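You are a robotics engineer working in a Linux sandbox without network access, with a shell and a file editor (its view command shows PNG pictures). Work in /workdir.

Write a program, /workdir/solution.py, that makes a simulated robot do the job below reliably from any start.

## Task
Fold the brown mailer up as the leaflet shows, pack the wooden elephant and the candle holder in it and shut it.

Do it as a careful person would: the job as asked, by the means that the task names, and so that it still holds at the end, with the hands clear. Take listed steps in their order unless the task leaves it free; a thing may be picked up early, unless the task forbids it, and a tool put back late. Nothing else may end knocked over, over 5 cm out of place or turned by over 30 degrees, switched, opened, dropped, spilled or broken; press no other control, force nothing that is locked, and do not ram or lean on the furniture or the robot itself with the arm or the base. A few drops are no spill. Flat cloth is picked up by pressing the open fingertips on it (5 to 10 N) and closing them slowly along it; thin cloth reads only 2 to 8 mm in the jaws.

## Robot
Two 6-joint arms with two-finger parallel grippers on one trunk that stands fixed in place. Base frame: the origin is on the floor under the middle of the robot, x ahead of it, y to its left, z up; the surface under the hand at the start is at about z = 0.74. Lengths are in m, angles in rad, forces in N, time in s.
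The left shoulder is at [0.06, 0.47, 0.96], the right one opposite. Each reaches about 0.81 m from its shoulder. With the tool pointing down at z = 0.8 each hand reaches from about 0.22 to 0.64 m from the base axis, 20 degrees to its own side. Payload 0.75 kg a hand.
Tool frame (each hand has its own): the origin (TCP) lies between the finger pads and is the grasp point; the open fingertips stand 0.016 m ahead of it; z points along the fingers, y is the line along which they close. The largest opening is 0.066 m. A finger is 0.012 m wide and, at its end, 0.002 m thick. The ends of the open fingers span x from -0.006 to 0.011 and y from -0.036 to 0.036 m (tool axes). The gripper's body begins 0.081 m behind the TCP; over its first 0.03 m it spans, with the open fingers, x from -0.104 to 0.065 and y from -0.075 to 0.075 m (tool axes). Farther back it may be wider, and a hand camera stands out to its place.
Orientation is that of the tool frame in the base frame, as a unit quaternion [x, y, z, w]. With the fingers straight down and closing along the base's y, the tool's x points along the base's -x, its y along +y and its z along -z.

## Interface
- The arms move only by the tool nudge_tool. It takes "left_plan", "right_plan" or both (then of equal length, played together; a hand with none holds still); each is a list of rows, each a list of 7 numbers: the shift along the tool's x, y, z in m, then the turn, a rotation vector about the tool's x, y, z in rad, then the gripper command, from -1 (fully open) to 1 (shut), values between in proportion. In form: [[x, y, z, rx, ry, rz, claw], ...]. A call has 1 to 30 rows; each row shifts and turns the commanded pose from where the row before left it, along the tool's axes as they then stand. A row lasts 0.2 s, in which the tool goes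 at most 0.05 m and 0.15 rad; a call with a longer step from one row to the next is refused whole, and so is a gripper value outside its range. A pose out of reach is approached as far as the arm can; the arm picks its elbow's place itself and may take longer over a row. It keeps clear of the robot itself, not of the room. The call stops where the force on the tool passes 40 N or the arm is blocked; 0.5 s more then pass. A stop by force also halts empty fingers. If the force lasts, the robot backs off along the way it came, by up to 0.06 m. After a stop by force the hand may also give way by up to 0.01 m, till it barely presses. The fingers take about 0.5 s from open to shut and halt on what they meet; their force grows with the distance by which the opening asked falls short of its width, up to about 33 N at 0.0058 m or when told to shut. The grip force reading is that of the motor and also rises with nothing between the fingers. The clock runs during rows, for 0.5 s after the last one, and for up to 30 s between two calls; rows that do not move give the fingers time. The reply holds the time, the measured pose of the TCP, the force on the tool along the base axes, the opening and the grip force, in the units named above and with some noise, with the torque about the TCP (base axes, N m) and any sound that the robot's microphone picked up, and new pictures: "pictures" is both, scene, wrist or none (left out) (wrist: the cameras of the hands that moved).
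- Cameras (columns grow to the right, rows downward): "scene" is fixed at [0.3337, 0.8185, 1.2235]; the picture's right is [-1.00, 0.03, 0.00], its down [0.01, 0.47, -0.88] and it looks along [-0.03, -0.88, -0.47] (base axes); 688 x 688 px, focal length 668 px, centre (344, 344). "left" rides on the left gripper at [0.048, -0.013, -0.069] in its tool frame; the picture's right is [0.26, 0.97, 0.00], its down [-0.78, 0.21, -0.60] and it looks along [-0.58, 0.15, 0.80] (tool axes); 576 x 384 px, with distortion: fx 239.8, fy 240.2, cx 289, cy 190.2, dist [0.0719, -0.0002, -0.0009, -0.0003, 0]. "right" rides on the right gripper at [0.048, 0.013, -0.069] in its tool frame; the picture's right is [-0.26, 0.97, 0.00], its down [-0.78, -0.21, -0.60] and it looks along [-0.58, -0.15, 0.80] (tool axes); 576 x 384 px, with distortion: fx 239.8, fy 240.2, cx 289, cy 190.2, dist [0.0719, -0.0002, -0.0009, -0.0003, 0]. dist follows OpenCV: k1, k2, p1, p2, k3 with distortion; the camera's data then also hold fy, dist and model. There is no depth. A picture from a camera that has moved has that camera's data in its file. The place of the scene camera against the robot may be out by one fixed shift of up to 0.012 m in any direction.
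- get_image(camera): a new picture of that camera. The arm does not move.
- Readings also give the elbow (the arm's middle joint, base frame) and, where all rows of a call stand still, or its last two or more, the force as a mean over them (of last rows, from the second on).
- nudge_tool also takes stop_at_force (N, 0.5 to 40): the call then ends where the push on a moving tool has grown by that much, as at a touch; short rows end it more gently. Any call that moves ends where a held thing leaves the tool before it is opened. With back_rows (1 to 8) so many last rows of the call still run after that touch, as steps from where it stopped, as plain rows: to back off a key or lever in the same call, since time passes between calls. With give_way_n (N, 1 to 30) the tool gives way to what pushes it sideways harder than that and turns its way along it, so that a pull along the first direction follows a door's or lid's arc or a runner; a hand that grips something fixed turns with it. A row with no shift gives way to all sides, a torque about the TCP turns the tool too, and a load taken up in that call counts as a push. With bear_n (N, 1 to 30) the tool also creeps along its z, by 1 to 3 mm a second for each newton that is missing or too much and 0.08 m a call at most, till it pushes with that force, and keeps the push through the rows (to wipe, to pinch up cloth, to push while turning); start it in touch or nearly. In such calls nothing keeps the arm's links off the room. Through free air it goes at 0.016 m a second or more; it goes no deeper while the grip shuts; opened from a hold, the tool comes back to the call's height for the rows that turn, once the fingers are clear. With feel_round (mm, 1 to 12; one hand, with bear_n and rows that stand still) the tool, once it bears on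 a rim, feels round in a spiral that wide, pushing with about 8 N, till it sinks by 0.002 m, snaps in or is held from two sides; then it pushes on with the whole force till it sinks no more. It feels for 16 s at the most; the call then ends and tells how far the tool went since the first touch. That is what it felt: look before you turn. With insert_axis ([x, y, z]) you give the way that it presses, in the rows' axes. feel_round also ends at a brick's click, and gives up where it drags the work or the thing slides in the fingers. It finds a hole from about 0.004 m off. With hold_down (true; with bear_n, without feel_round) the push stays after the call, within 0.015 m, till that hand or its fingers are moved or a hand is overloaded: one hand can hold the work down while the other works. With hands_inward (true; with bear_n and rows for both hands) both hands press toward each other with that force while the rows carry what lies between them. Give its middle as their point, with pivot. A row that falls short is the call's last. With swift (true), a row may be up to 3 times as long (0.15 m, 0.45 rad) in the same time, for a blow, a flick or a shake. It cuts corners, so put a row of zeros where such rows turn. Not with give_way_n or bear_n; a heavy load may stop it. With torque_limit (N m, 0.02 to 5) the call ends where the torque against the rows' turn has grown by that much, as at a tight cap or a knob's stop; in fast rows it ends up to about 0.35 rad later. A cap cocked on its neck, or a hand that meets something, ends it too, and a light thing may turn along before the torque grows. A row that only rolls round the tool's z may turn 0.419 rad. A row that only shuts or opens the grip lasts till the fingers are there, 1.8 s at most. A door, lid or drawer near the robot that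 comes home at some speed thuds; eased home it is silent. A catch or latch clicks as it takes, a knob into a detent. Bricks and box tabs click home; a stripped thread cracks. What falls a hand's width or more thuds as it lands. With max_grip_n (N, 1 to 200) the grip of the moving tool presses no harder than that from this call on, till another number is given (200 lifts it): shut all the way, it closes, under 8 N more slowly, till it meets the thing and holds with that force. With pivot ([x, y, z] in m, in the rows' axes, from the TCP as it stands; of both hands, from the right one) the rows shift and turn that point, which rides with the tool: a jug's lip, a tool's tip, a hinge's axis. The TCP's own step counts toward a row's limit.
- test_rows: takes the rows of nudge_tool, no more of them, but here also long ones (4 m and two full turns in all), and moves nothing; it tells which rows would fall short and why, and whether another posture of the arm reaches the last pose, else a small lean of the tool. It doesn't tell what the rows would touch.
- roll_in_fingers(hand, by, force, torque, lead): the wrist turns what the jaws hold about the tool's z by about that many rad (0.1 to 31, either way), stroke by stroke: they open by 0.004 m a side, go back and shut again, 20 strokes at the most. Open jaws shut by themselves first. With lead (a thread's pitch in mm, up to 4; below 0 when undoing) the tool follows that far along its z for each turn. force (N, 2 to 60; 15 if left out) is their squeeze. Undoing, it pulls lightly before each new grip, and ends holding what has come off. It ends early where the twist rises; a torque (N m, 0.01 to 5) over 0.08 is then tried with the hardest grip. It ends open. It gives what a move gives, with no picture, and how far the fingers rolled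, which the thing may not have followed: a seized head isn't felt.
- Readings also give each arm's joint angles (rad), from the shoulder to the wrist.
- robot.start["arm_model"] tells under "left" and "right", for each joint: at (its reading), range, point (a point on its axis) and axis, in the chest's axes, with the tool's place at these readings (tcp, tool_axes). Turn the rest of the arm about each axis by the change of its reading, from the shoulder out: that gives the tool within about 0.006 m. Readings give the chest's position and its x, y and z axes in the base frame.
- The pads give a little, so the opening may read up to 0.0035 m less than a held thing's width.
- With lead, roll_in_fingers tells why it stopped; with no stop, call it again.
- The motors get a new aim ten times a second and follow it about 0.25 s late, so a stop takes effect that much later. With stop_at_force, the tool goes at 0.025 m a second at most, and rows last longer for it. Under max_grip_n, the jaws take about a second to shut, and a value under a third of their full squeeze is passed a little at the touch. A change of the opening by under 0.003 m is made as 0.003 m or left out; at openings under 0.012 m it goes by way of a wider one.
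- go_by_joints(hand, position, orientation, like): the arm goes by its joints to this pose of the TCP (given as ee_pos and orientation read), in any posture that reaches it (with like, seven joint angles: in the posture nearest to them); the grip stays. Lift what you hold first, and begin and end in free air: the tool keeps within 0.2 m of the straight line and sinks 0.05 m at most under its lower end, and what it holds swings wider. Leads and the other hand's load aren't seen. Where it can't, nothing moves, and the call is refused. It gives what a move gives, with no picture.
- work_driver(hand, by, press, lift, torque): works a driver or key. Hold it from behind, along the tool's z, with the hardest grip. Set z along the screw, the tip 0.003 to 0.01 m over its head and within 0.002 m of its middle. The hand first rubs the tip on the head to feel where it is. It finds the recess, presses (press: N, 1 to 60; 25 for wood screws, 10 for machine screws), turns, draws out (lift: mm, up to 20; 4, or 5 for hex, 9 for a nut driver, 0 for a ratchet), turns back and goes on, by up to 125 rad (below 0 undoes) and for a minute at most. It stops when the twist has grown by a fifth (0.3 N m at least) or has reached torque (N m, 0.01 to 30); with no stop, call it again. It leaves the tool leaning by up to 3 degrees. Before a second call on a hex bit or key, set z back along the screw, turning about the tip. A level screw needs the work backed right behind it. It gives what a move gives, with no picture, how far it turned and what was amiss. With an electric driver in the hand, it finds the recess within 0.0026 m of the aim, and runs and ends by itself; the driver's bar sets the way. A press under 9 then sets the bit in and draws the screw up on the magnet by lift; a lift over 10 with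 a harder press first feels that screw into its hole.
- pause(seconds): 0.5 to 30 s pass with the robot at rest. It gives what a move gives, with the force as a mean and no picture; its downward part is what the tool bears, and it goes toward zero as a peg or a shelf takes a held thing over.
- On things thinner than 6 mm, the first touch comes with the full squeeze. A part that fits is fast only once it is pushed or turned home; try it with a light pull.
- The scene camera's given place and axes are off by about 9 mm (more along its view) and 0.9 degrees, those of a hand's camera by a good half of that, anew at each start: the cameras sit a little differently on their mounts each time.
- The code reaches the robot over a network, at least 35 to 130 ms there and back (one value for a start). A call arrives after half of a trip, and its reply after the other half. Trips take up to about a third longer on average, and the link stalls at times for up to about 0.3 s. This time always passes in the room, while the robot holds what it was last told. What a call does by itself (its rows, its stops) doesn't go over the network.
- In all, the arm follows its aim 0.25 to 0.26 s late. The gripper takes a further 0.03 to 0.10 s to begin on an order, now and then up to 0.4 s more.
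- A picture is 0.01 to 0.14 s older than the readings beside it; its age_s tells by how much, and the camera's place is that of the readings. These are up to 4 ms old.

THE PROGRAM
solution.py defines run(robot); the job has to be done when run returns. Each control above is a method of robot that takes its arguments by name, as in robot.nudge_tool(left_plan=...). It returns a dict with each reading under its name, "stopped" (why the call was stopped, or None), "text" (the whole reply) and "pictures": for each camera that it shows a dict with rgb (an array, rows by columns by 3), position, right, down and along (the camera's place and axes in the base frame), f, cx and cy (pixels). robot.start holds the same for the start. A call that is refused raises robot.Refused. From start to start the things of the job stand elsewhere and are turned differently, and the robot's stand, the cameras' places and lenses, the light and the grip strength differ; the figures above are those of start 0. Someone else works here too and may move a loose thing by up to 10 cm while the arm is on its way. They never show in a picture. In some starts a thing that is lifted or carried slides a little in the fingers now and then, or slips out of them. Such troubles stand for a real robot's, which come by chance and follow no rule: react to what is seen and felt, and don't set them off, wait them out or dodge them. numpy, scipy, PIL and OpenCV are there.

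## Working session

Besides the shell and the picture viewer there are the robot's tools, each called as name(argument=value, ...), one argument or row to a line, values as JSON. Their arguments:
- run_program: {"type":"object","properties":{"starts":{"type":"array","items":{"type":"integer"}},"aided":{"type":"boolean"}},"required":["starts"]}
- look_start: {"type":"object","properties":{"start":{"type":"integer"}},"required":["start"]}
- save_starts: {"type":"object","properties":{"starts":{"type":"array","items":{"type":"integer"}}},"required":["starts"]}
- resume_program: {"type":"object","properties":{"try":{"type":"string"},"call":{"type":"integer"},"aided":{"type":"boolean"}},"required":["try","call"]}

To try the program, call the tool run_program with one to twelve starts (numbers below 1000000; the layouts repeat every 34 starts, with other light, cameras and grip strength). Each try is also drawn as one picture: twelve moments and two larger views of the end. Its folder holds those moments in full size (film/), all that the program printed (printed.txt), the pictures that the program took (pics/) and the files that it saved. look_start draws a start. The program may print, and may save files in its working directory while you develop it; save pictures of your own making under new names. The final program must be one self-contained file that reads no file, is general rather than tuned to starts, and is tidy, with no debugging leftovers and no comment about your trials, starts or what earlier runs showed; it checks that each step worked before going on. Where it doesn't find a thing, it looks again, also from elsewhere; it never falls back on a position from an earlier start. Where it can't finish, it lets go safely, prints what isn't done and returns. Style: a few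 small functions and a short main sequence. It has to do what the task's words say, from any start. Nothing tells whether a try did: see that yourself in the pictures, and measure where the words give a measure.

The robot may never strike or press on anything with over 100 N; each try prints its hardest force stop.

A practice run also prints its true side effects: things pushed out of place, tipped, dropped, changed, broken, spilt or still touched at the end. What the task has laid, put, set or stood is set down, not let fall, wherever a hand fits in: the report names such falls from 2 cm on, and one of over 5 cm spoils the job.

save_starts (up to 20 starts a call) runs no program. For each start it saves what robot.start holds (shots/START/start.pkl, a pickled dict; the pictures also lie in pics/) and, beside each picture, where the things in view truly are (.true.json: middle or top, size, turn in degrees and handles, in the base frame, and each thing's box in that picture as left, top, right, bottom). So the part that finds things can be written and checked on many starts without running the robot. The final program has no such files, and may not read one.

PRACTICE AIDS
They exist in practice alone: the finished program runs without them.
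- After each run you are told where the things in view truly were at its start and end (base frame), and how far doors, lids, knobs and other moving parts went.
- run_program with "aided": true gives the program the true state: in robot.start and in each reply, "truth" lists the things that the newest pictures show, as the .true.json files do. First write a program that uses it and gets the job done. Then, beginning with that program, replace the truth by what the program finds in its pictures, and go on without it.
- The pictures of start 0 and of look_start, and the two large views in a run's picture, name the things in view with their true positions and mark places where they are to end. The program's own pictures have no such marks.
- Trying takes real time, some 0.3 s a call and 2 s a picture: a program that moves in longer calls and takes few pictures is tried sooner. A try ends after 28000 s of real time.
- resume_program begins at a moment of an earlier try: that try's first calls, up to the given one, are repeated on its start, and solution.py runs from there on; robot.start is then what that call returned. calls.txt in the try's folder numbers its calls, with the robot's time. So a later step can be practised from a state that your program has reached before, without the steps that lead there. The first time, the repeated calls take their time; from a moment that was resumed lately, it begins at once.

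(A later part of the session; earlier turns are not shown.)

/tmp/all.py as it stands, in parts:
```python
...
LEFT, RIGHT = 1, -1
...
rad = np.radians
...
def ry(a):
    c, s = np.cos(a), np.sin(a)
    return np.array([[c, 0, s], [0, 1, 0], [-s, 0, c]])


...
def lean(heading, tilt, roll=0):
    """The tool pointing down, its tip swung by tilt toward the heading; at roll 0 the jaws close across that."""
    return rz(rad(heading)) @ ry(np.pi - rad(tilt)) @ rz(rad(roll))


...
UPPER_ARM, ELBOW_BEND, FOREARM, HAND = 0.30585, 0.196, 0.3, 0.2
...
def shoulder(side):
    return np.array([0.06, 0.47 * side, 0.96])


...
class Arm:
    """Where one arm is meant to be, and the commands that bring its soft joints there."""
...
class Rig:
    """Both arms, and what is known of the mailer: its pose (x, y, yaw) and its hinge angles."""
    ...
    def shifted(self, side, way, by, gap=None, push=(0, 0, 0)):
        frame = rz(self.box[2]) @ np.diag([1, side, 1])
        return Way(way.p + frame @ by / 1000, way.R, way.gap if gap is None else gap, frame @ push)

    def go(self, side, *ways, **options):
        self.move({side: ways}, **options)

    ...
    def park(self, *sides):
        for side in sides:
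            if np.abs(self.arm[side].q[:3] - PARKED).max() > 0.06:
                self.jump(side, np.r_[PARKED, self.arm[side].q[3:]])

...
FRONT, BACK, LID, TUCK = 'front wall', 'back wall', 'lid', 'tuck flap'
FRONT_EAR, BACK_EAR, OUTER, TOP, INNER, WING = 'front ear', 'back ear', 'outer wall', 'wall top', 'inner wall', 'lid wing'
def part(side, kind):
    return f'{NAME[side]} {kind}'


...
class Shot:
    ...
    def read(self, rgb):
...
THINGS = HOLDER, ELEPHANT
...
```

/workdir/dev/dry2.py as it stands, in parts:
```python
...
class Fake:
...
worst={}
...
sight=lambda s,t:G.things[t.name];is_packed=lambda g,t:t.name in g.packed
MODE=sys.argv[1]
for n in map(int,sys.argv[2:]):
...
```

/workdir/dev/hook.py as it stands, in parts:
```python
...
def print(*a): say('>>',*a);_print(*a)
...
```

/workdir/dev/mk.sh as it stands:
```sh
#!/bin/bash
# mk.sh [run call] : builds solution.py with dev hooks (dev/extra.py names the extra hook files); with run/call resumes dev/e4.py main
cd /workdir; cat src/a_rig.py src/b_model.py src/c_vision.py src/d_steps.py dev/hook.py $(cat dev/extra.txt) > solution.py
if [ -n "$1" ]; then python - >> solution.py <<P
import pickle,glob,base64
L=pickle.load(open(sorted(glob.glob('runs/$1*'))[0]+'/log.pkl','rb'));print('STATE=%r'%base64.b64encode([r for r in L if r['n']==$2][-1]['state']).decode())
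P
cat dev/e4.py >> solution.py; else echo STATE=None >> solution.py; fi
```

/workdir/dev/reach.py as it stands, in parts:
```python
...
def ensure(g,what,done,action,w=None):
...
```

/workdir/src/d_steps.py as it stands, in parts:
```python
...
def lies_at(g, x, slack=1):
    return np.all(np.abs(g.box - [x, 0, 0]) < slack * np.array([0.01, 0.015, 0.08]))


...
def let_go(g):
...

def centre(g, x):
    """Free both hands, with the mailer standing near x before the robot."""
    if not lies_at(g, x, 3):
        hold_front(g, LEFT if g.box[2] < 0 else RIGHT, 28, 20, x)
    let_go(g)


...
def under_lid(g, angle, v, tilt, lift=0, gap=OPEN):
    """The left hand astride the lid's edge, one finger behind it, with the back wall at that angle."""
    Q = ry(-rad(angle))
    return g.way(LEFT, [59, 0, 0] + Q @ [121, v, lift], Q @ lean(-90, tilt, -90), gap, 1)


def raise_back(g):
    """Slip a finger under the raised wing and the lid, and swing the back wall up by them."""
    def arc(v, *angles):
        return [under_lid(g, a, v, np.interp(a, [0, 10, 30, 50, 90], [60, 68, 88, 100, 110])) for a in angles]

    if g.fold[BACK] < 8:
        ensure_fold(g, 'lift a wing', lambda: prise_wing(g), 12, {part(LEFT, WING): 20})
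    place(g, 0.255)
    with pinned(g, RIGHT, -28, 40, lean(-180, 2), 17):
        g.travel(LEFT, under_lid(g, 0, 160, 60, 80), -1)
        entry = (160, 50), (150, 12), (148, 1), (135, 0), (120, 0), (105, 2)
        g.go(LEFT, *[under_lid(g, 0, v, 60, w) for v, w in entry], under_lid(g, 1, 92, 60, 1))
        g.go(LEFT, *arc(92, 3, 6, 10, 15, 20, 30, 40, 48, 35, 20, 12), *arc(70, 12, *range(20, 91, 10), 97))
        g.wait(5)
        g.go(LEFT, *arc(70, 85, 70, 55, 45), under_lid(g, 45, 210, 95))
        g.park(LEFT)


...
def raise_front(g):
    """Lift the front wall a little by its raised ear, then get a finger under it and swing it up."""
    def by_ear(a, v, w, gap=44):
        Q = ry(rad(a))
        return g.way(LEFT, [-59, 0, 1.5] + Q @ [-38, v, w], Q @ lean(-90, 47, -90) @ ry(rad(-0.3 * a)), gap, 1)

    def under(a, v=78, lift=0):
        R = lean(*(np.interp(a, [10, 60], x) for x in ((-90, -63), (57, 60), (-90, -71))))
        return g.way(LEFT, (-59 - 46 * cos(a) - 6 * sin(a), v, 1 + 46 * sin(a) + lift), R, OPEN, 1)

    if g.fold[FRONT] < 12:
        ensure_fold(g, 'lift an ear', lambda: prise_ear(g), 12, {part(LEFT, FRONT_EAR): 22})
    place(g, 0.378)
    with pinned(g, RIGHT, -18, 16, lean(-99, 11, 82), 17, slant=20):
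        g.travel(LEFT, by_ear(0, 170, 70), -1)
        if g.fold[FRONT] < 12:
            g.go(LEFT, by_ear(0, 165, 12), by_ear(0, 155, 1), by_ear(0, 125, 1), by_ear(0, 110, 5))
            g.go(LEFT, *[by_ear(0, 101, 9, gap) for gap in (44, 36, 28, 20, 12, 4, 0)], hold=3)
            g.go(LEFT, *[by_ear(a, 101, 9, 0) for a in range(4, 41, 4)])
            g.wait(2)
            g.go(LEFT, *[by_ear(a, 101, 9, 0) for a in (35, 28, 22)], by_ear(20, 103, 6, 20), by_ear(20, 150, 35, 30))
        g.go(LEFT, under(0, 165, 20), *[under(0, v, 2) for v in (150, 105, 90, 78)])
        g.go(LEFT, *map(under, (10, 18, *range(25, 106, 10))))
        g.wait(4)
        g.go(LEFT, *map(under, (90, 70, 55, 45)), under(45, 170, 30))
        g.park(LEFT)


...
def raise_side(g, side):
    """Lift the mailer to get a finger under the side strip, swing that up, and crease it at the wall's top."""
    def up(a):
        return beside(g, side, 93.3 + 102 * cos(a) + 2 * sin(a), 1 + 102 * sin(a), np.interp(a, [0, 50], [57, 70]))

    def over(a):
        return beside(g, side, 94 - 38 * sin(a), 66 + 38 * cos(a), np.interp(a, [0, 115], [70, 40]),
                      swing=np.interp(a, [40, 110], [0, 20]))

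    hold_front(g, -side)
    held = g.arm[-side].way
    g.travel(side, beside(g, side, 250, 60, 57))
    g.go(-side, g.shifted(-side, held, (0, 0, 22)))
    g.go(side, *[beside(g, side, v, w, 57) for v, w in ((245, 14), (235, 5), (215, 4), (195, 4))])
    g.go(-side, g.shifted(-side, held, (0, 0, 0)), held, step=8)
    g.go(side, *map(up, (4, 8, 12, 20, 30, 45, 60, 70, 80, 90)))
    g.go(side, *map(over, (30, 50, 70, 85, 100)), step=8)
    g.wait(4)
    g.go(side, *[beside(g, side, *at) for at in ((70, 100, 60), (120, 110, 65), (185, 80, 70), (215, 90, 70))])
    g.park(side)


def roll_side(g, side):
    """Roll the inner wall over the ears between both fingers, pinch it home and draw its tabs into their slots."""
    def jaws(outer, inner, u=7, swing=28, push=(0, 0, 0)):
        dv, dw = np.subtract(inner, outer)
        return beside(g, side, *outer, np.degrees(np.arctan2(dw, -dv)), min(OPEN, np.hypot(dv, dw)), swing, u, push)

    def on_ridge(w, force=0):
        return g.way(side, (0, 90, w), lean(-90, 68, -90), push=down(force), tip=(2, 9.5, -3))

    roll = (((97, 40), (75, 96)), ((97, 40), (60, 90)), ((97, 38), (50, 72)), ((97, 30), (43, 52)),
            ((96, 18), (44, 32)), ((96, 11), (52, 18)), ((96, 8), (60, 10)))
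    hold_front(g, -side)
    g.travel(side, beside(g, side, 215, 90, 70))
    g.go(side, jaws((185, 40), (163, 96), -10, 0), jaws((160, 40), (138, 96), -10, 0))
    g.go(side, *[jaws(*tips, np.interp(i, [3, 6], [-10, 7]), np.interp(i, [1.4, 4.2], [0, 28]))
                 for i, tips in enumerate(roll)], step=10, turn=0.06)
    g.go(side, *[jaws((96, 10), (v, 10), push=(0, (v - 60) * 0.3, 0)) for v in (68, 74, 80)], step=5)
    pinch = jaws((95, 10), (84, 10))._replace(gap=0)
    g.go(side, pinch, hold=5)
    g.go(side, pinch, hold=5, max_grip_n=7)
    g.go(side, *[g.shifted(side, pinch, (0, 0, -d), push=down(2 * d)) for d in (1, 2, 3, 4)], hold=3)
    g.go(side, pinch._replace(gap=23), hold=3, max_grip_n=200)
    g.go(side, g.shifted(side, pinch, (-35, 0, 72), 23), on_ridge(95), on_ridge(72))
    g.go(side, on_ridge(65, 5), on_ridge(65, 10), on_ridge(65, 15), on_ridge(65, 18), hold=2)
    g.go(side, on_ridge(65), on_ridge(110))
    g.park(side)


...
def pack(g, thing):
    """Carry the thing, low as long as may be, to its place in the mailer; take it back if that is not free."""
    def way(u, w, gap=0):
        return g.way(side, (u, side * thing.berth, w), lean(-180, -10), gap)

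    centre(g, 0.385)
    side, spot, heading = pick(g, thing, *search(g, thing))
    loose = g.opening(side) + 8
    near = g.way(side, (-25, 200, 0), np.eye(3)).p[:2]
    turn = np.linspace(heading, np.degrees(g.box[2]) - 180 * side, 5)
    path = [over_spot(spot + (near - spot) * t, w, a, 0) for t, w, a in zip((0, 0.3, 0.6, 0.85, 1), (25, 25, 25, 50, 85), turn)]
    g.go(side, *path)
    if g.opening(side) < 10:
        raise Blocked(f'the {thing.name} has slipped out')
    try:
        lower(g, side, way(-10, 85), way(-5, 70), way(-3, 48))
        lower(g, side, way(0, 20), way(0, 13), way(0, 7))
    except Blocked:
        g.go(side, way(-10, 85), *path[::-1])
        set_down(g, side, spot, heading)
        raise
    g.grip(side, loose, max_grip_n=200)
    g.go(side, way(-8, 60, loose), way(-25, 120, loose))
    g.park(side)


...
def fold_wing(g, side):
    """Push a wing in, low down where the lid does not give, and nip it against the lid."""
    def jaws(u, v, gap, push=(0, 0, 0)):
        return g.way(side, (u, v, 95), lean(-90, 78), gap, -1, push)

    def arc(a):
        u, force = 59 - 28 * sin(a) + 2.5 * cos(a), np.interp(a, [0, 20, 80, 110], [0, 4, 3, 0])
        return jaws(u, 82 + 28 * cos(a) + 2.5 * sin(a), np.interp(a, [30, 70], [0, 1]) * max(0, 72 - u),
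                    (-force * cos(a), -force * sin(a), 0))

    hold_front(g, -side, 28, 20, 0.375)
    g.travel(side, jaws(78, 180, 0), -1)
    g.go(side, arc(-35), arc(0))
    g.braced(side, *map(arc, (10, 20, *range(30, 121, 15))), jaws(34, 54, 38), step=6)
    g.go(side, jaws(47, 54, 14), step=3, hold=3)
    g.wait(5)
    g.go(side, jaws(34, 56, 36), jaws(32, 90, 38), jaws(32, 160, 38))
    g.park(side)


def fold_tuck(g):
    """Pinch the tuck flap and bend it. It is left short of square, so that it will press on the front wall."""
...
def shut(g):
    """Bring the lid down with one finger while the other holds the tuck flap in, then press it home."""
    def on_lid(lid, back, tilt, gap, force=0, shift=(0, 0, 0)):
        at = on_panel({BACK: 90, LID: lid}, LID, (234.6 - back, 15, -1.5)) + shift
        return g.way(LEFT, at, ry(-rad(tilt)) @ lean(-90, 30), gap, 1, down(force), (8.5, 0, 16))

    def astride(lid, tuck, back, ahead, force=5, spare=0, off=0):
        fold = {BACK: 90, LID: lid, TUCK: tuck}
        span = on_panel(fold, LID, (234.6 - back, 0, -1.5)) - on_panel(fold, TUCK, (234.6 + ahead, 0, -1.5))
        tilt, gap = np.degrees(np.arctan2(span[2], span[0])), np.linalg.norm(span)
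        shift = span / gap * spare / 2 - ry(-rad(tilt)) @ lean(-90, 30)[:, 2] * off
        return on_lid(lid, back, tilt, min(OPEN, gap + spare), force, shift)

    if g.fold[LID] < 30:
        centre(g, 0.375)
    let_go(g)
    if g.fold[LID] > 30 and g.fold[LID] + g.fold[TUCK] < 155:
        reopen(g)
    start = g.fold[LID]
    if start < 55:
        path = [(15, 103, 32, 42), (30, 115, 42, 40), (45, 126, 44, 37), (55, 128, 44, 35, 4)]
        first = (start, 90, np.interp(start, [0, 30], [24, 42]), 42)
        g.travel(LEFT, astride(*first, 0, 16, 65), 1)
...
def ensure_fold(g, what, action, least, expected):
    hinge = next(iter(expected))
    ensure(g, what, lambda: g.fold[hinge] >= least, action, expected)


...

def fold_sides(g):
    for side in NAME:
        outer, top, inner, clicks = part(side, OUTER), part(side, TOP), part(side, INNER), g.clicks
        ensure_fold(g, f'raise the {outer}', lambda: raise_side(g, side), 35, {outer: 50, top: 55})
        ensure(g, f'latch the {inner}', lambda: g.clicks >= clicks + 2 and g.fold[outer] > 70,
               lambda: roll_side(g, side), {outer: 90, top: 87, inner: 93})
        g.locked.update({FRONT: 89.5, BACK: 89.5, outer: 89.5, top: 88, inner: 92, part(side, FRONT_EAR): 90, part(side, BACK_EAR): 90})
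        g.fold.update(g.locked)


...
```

```bash
cd /workdir; cp -r src src_077; python - <<'P'
import re
f='src/d_steps.py';s=open(f).read()
def rep(a,b):
    global s
    assert s.count(a)==1,(a,s.count(a));s=s.replace(a,b)
rep("""        entry = (160, 50), (150, 12), (148, 1), (135, 0), (120, 0), (105, 2)
        g.go(LEFT, *[under_lid(g, 0, v, 60, w) for v, w in entry], under_lid(g, 1, 92, 60, 1))
""","""        entry = (160, 50), (152, 12), (148, 4), (135, 3), (105, 3)
        g.go(LEFT, *[under_lid(g, 0, v, 60, w) for v, w in entry], under_lid(g, 1, 92, 60, 1), step=12)
""")
rep("""g.go(LEFT, by_ear(0, 165, 12), by_ear(0, 155, 1), by_ear(0, 125, 1), by_ear(0, 110, 5))""",
    """g.go(LEFT, by_ear(0, 165, 12), by_ear(0, 155, 3), by_ear(0, 125, 3), by_ear(0, 110, 5), step=12)""")
rep("""g.go(LEFT, under(0, 165, 20), *[under(0, v, 2) for v in (150, 105, 90, 78)])""",
    """g.go(LEFT, under(0, 165, 20), under(0, 150, 7), under(0, 105, 6), under(0, 90, 5), under(0, 78, 5), step=12)""")
rep("""for v, w in ((245, 14), (235, 5), (215, 4), (195, 4))])""","""for v, w in ((245, 14), (235, 6), (215, 5), (195, 5))], step=12)""")
rep("""    g.go(side, pinch._replace(gap=23), hold=3, max_grip_n=200)
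    g.go(side, g.shifted(side, pinch, (-35, 0, 72), 23), on_ridge(95), on_ridge(72))
""","""    g.go(side, pinch._replace(gap=23), hold=4)
    g.go(side, g.shifted(side, pinch, (-35, 0, 72), 23), on_ridge(95), on_ridge(72), max_grip_n=200)
""")
rep("""        shift = span / gap * spare / 2 - ry(-rad(tilt)) @ lean(-90, 30)[:, 2] * off
""","""        shift = span / gap * spare / 2 + ([0, 0.6, 0] - ry(-rad(tilt)) @ lean(-90, 30)[:, 2]) * off
""")
open(f,'w').write(s)
P
cat > /tmp/t.py <<'P'
import sys,itertools;X=float(sys.argv[1]);K=float(sys.argv[2]);sys.argv=['','none']
src=open('/workdir/dev/dry2.py').read();exec(src[:src.index('MODE=sys')]);FULL=False
_postures=postures;least={}
def postures(side,p,R):
    least[G.what]=min(least.get(G.what,99),1000*(UPPER_ARM+FOREARM-np.linalg.norm(p-R[:,2]*HAND-shoulder(side))));return _postures(side,p,R)
_hold=hold_front;centre=lambda g,x:None
def hold_front(g,side,v=60,w=30,x=0):
    if c==(0,0,0): _hold(g,side,v,w,X)
for c in [(0,0,0),*itertools.product((-1,1),repeat=3)]:
  for what in 'shut','wingL','wingR','tuck':
    if what!='shut' and any(c): continue
    G=g=Rig(Fake(0));g.what=what;g.n=0;g.held=2;g.layout=c;g.park(1,-1);g.box=[X,0,0]+np.array(c)*K*[.01,.015,.08];g.locked={FRONT:90};g.fold.update({FRONT:90,BACK:90,TUCK:60*(what=='shut')})
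    try: dict(shut=lambda:shut(g),wingL=lambda:fold_wing(g,1),wingR=lambda:fold_wing(g,-1),tuck=lambda:fold_tuck(g))[what]()
    except Blocked as e: print(c,what,e)
print(X,K,{k:round(v) for k,v in least.items()})
for k,v in worst.items(): print('  ',*k[0],k[1],v)
P
for x in 0.375 0.365 0.355; do python /tmp/t.py $x 1; done
```

```text
Traceback (most recent call last):
  File "/tmp/t.py", line 12, in <module>
    G=g=Rig(Fake(0));g.what=what;g.n=0;g.held=2;g.layout=c;g.park(1,-1);g.box=[X,0,0]+np.array(c)*K*[.01,.015,.08];g.locked={FRONT:90};g.fold.update({FRONT:90,BACK:90,TUCK:60*(what=='shut')})
        ~~~^^^^^^^^^
  File "<string>", line 264, in __init__
  File "<string>", line 181, in __init__
  File "<string>", line 198, in settle
  File "<string>", line 191, in rebase
  File "<string>", line 187, in read_joints
  File "<string>", line 131, in follow
  File "/tmp/t.py", line 5, in postures
    least[G.what]=min(least.get(G.what,99),1000*(UPPER_ARM+FOREARM-np.linalg.norm(p-R[:,2]*HAND-shoulder(side))));return _postures(side,p,R)
                                ^
NameError: name 'G' is not defined
Traceback (most recent call last):
  File "/tmp/t.py", line 12, in <module>
    G=g=Rig(Fake(0));g.what=what;g.n=0;g.held=2;g.layout=c;g.park(1,-1);g.box=[X,0,0]+np.array(c)*K*[.01,.015,.08];g.locked={FRONT:90};g.fold.update({FRONT:90,BACK:90,TUCK:60*(what=='shut')})
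        ~~~^^^^^^^^^
  File "<string>", line 264, in __init__
  File "<string>", line 181, in __init__
  File "<string>", line 198, in settle
  File "<string>", line 191, in rebase
  File "<string>", line 187, in read_joints
  File "<string>", line 131, in follow
  File "/tmp/t.py", line 5, in postures
    least[G.what]=min(least.get(G.what,99),1000*(UPPER_ARM+FOREARM-np.linalg.norm(p-R[:,2]*HAND-shoulder(side))));return _postures(side,p,R)
                                ^
NameError: name 'G' is not defined
Traceback (most recent call last):
  File "/tmp/t.py", line 12, in <module>
    G=g=Rig(Fake(0));g.what=what;g.n=0;g.held=2;g.layout=c;g.park(1,-1);g.box=[X,0,0]+np.array(c)*K*[.01,.015,.08];g.locked={FRONT:90};g.fold.update({FRONT:90,BACK:90,TUCK:60*(what=='shut')})
        ~~~^^^^^^^^^
  File "<string>", line 264, in __init__
  File "<string>", line 181, in __init__
  File "<string>", line 198, in settle
  File "<string>", line 191, in rebase
  File "<string>", line 187, in read_joints
  File "<string>", line 131, in follow
  File "/tmp/t.py", line 5, in postures
    least[G.what]=min(least.get(G.what,99),1000*(UPPER_ARM+FOREARM-np.linalg.norm(p-R[:,2]*HAND-shoulder(side))));return _postures(side,p,R)
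                                ^
NameError: name 'G' is not defined
```

```bash
cd /workdir; sed -i 's/G\.what/what/g' /tmp/t.py; for x in 0.375 0.365 0.355; do python /tmp/t.py $x 1; done
```

```text
(1, -1, -1) shut out of reach
0.375 1.0 {'shut': -7, 'wingL': 68, 'wingR': 68, 'tuck': 68}
   shut 1271 l.elbow (18, (1, 1, -1))
   shut 1272 l.limit2+ (10, (-1, -1, -1))
   shut 1272 l.elbow (17, (-1, -1, -1))
(1, -1, -1) shut out of reach
0.365 1.0 {'shut': -1, 'wingL': 68, 'wingR': 68, 'tuck': 68}
   shut 1271 l.limit2+ (9, (1, -1, -1))
   shut 1271 l.elbow (6, (1, -1, -1))
   shut 1272 l.limit2+ (9, (1, -1, -1))
   shut 1272 l.elbow (9, (1, -1, -1))
0.355 1.0 {'shut': 7, 'wingL': 68, 'wingR': 68, 'tuck': 68}
   shut 1271 l.elbow (20, (1, -1, -1))
   shut 1272 l.limit2+ (10, (1, -1, -1))
   shut 1272 l.elbow (17, (1, -1, -1))
```

```bash
cd /workdir; sed -i 's/(234.6 - back, 15, -1.5)/(234.6 - back, 22, -1.5)/' src/d_steps.py; cat >> /tmp/t.py <<'P'
print({k:np.round(v,2).tolist() for k,v in rng.items()})
P
python - <<'P'
s=open('/tmp/t.py').read()
s=s.replace("_hold=hold_front","""rng={};_aims2=Arm.aims
def aims2(a,way,count):
    r=_aims2(a,way,count)
    if not any(c): k=what+a.name[0];lo,hi=rng.get(k,(9,-9));rng[k]=min(lo,a.q[4]),max(hi,a.q[4])
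    return r
Arm.aims=aims2
_hold=hold_front""").replace('FULL=False','FULL=True')
open('/tmp/t.py','w').write(s)
P
for x in 0.375 0.36; do python /tmp/t.py $x 1; done
```

```text
(1, -1, -1) shut out of reach
0.375 1.0 {'shut': -4, 'wingL': 68, 'wingR': 68, 'tuck': 68}
{'shutl': [0.17, 1.61], 'wingLr': [0.81, 1.01], 'wingLl': [-1.29, -1.12], 'wingRl': [0.81, 1.01], 'wingRr': [-1.29, -1.12], 'tuckr': [0.81, 1.01], 'tuckl': [-1.47, -0.45]}
0.36 1.0 {'shut': 7, 'wingL': 68, 'wingR': 68, 'tuck': 68}
   shut 1271 l.elbow (19, (1, -1, -1))
   aims2 8 l.elbow (17, (1, -1, -1))
   aims2 8 l.limit2+ (10, (1, -1, -1))
{'shutl': [0.16, 1.56], 'wingLr': [0.79, 0.99], 'wingLl': [-1.29, -1.12], 'wingRl': [0.79, 0.99], 'wingRr': [-1.29, -1.12], 'tuckr': [0.79, 0.99], 'tuckl': [-1.5, -0.44]}
```

```bash
cd /workdir; python - <<'P'
f='src/d_steps.py';s=open(f).read()
def rep(a,b,n=1):
    global s
    assert s.count(a)==n,(a,s.count(a));s=s.replace(a,b)
rep('''def centre(g, x):
    """Free both hands, with the mailer standing near x before the robot."""
    if not lies_at(g, x, 3):
        hold_front(g, LEFT if g.box[2] < 0 else RIGHT, 28, 20, x)
    let_go(g)
''','''def centre(g, x, slack):
    """Free both hands, with the mailer standing near x before the robot."""
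    let_go(g)
    if not lies_at(g, x, slack):
        hold_front(g, LEFT if g.box[2] < 0 else RIGHT, 28, 20, x)
        let_go(g)
''')
rep("centre(g, 0.385)","centre(g, 0.385, 2)")
rep("centre(g, 0.375)","centre(g, 0.36, 0.7)")
rep("28, 20, 0.375)","28, 20, 0.36)",2)
rep('''        outer, top, inner, clicks = part(side, OUTER), part(side, TOP), part(side, INNER), g.clicks
        ensure_fold(g, f'raise the {outer}', lambda: raise_side(g, side), 35, {outer: 50, top: 55})
        ensure(g, f'latch the {inner}', lambda: g.clicks >= clicks + 2 and g.fold[outer] > 70,
               lambda: roll_side(g, side), {outer: 90, top: 87, inner: 93})
        g.locked.update({FRONT: 89.5, BACK: 89.5, outer: 89.5, top: 88, inner: 92, part(side, FRONT_EAR): 90, part(side, BACK_EAR): 90})
        g.fold.update(g.locked)
''','''        fold_side(g, side)
''')
rep('''def fold_sides(g):
''','''def fold_side(g, side):
    """A side wall is done once it has been pressed home, both its tabs have clicked and it stays upright."""
    def latch():
        nonlocal pressed
        roll_side(g, side)
        pressed = True

    outer, top, inner = (part(side, kind) for kind in (OUTER, TOP, INNER))
    clicks, pressed = g.clicks, False
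    ensure_fold(g, f'raise the {outer}', lambda: raise_side(g, side), 35, {outer: 50, top: 55})
    ensure(g, f'latch the {inner}', lambda: pressed and g.clicks >= clicks + 2 and g.fold[outer] > 70,
           latch, {outer: 90, top: 87, inner: 93})
    g.locked.update({FRONT: 89.5, BACK: 89.5, outer: 89.5, top: 88, inner: 92,
                     part(side, FRONT_EAR): 90, part(side, BACK_EAR): 90})
    g.fold.update(g.locked)


def fold_sides(g):
''')
open(f,'w').write(s)
P
cat > /tmp/t2.py <<'P'
import sys,itertools;sys.argv=['','none']
src=open('/workdir/dev/dry2.py').read();exec(src[:src.index('MODE=sys')]);FULL=False
for c in [(0,0,0),*itertools.product((-1,1),repeat=3)]:
  for t in THINGS:
   for h in range(0,180,30):
    G=g=Rig(Fake(0));g.n=0;g.held=46;g.layout=c;g.park(1,-1);g.box=[.385,0,0]+np.array(c)*1.99*[.01,.015,.08];g.locked={FRONT:90};g.fold.update({FRONT:90,BACK:90});g.things={t.name:(np.array([.31,.45*np.sign(t.berth)]),h)}
    try: pack(g,t)
    except Blocked as e: print(c,t.name,h,e)
for k,v in worst.items(): print('  ',*k[0],k[1],v)
P
python /tmp/t2.py; python dev/dry2.py full 5; python dev/reach.py 1 071 074 077
```

```text
calls 537
crease_back 988 l.limit2+ (10, 5)
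crease_back 990 l.limit5- (11, 5)
crease_back 991 l.limit5- (11, 5)
prise 936 l.hands (18, 5)
prise 937 r.hands (18, 5)
raise_front 1012 l.limit6+ (3, 5)
raise_front 1014 l.limit6+ (10, 5)
raise_front 1016 l.hands (14, 5)
square_back 1054 l.limit5- (11, 5)
raise_side 1082 l.hands (19, 5)
roll_side 1102 l.hands (13, 5)
roll_side 1104 l.hands (11, 5)
roll_side 1106 l.hands (19, 5)
roll_side 1107 l.hands (19, 5)
roll_side 1108 l.hands (19, 5)
roll_side 1109 l.hands (19, 5)
raise_side 1082 r.hands (19, 5)
roll_side 1102 r.hands (13, 5)
roll_side 1104 r.hands (11, 5)
roll_side 1106 r.hands (19, 5)
roll_side 1107 r.hands (19, 5)
roll_side 1108 r.hands (19, 5)
roll_side 1109 r.hands (19, 5)
command 27 l.J6+ 1.4 071_start14
```

```bash
cd /workdir; dev/mk.sh; python -c "import solution"; rm -f out.txt all.txt; cat > dev/sum.sh <<'P'
#!/bin/bash
# sum.sh run : unusual lines only
for d in /workdir/runs/$1*; do echo "== ${d##*/}"; grep -v 'left the tool' $d/out.txt | grep -v 'look q\(8[2-9]\|9[0-9]\|100\) [^/]*$' | grep -v 'crease_back.*B=14\|heard: click, click\|look q[89].* r\?l\?[a-z]*=.*[lr]t=9[0-9]/8[78]\|look q[89][0-9] 3[56]. -\?[0-9] -\?[0-9]   [lr]w=[89]./9.$\|^real time\|folded, packed' | cut -c1-200; done
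P
chmod +x dev/sum.sh
```

```text
(no output)
```

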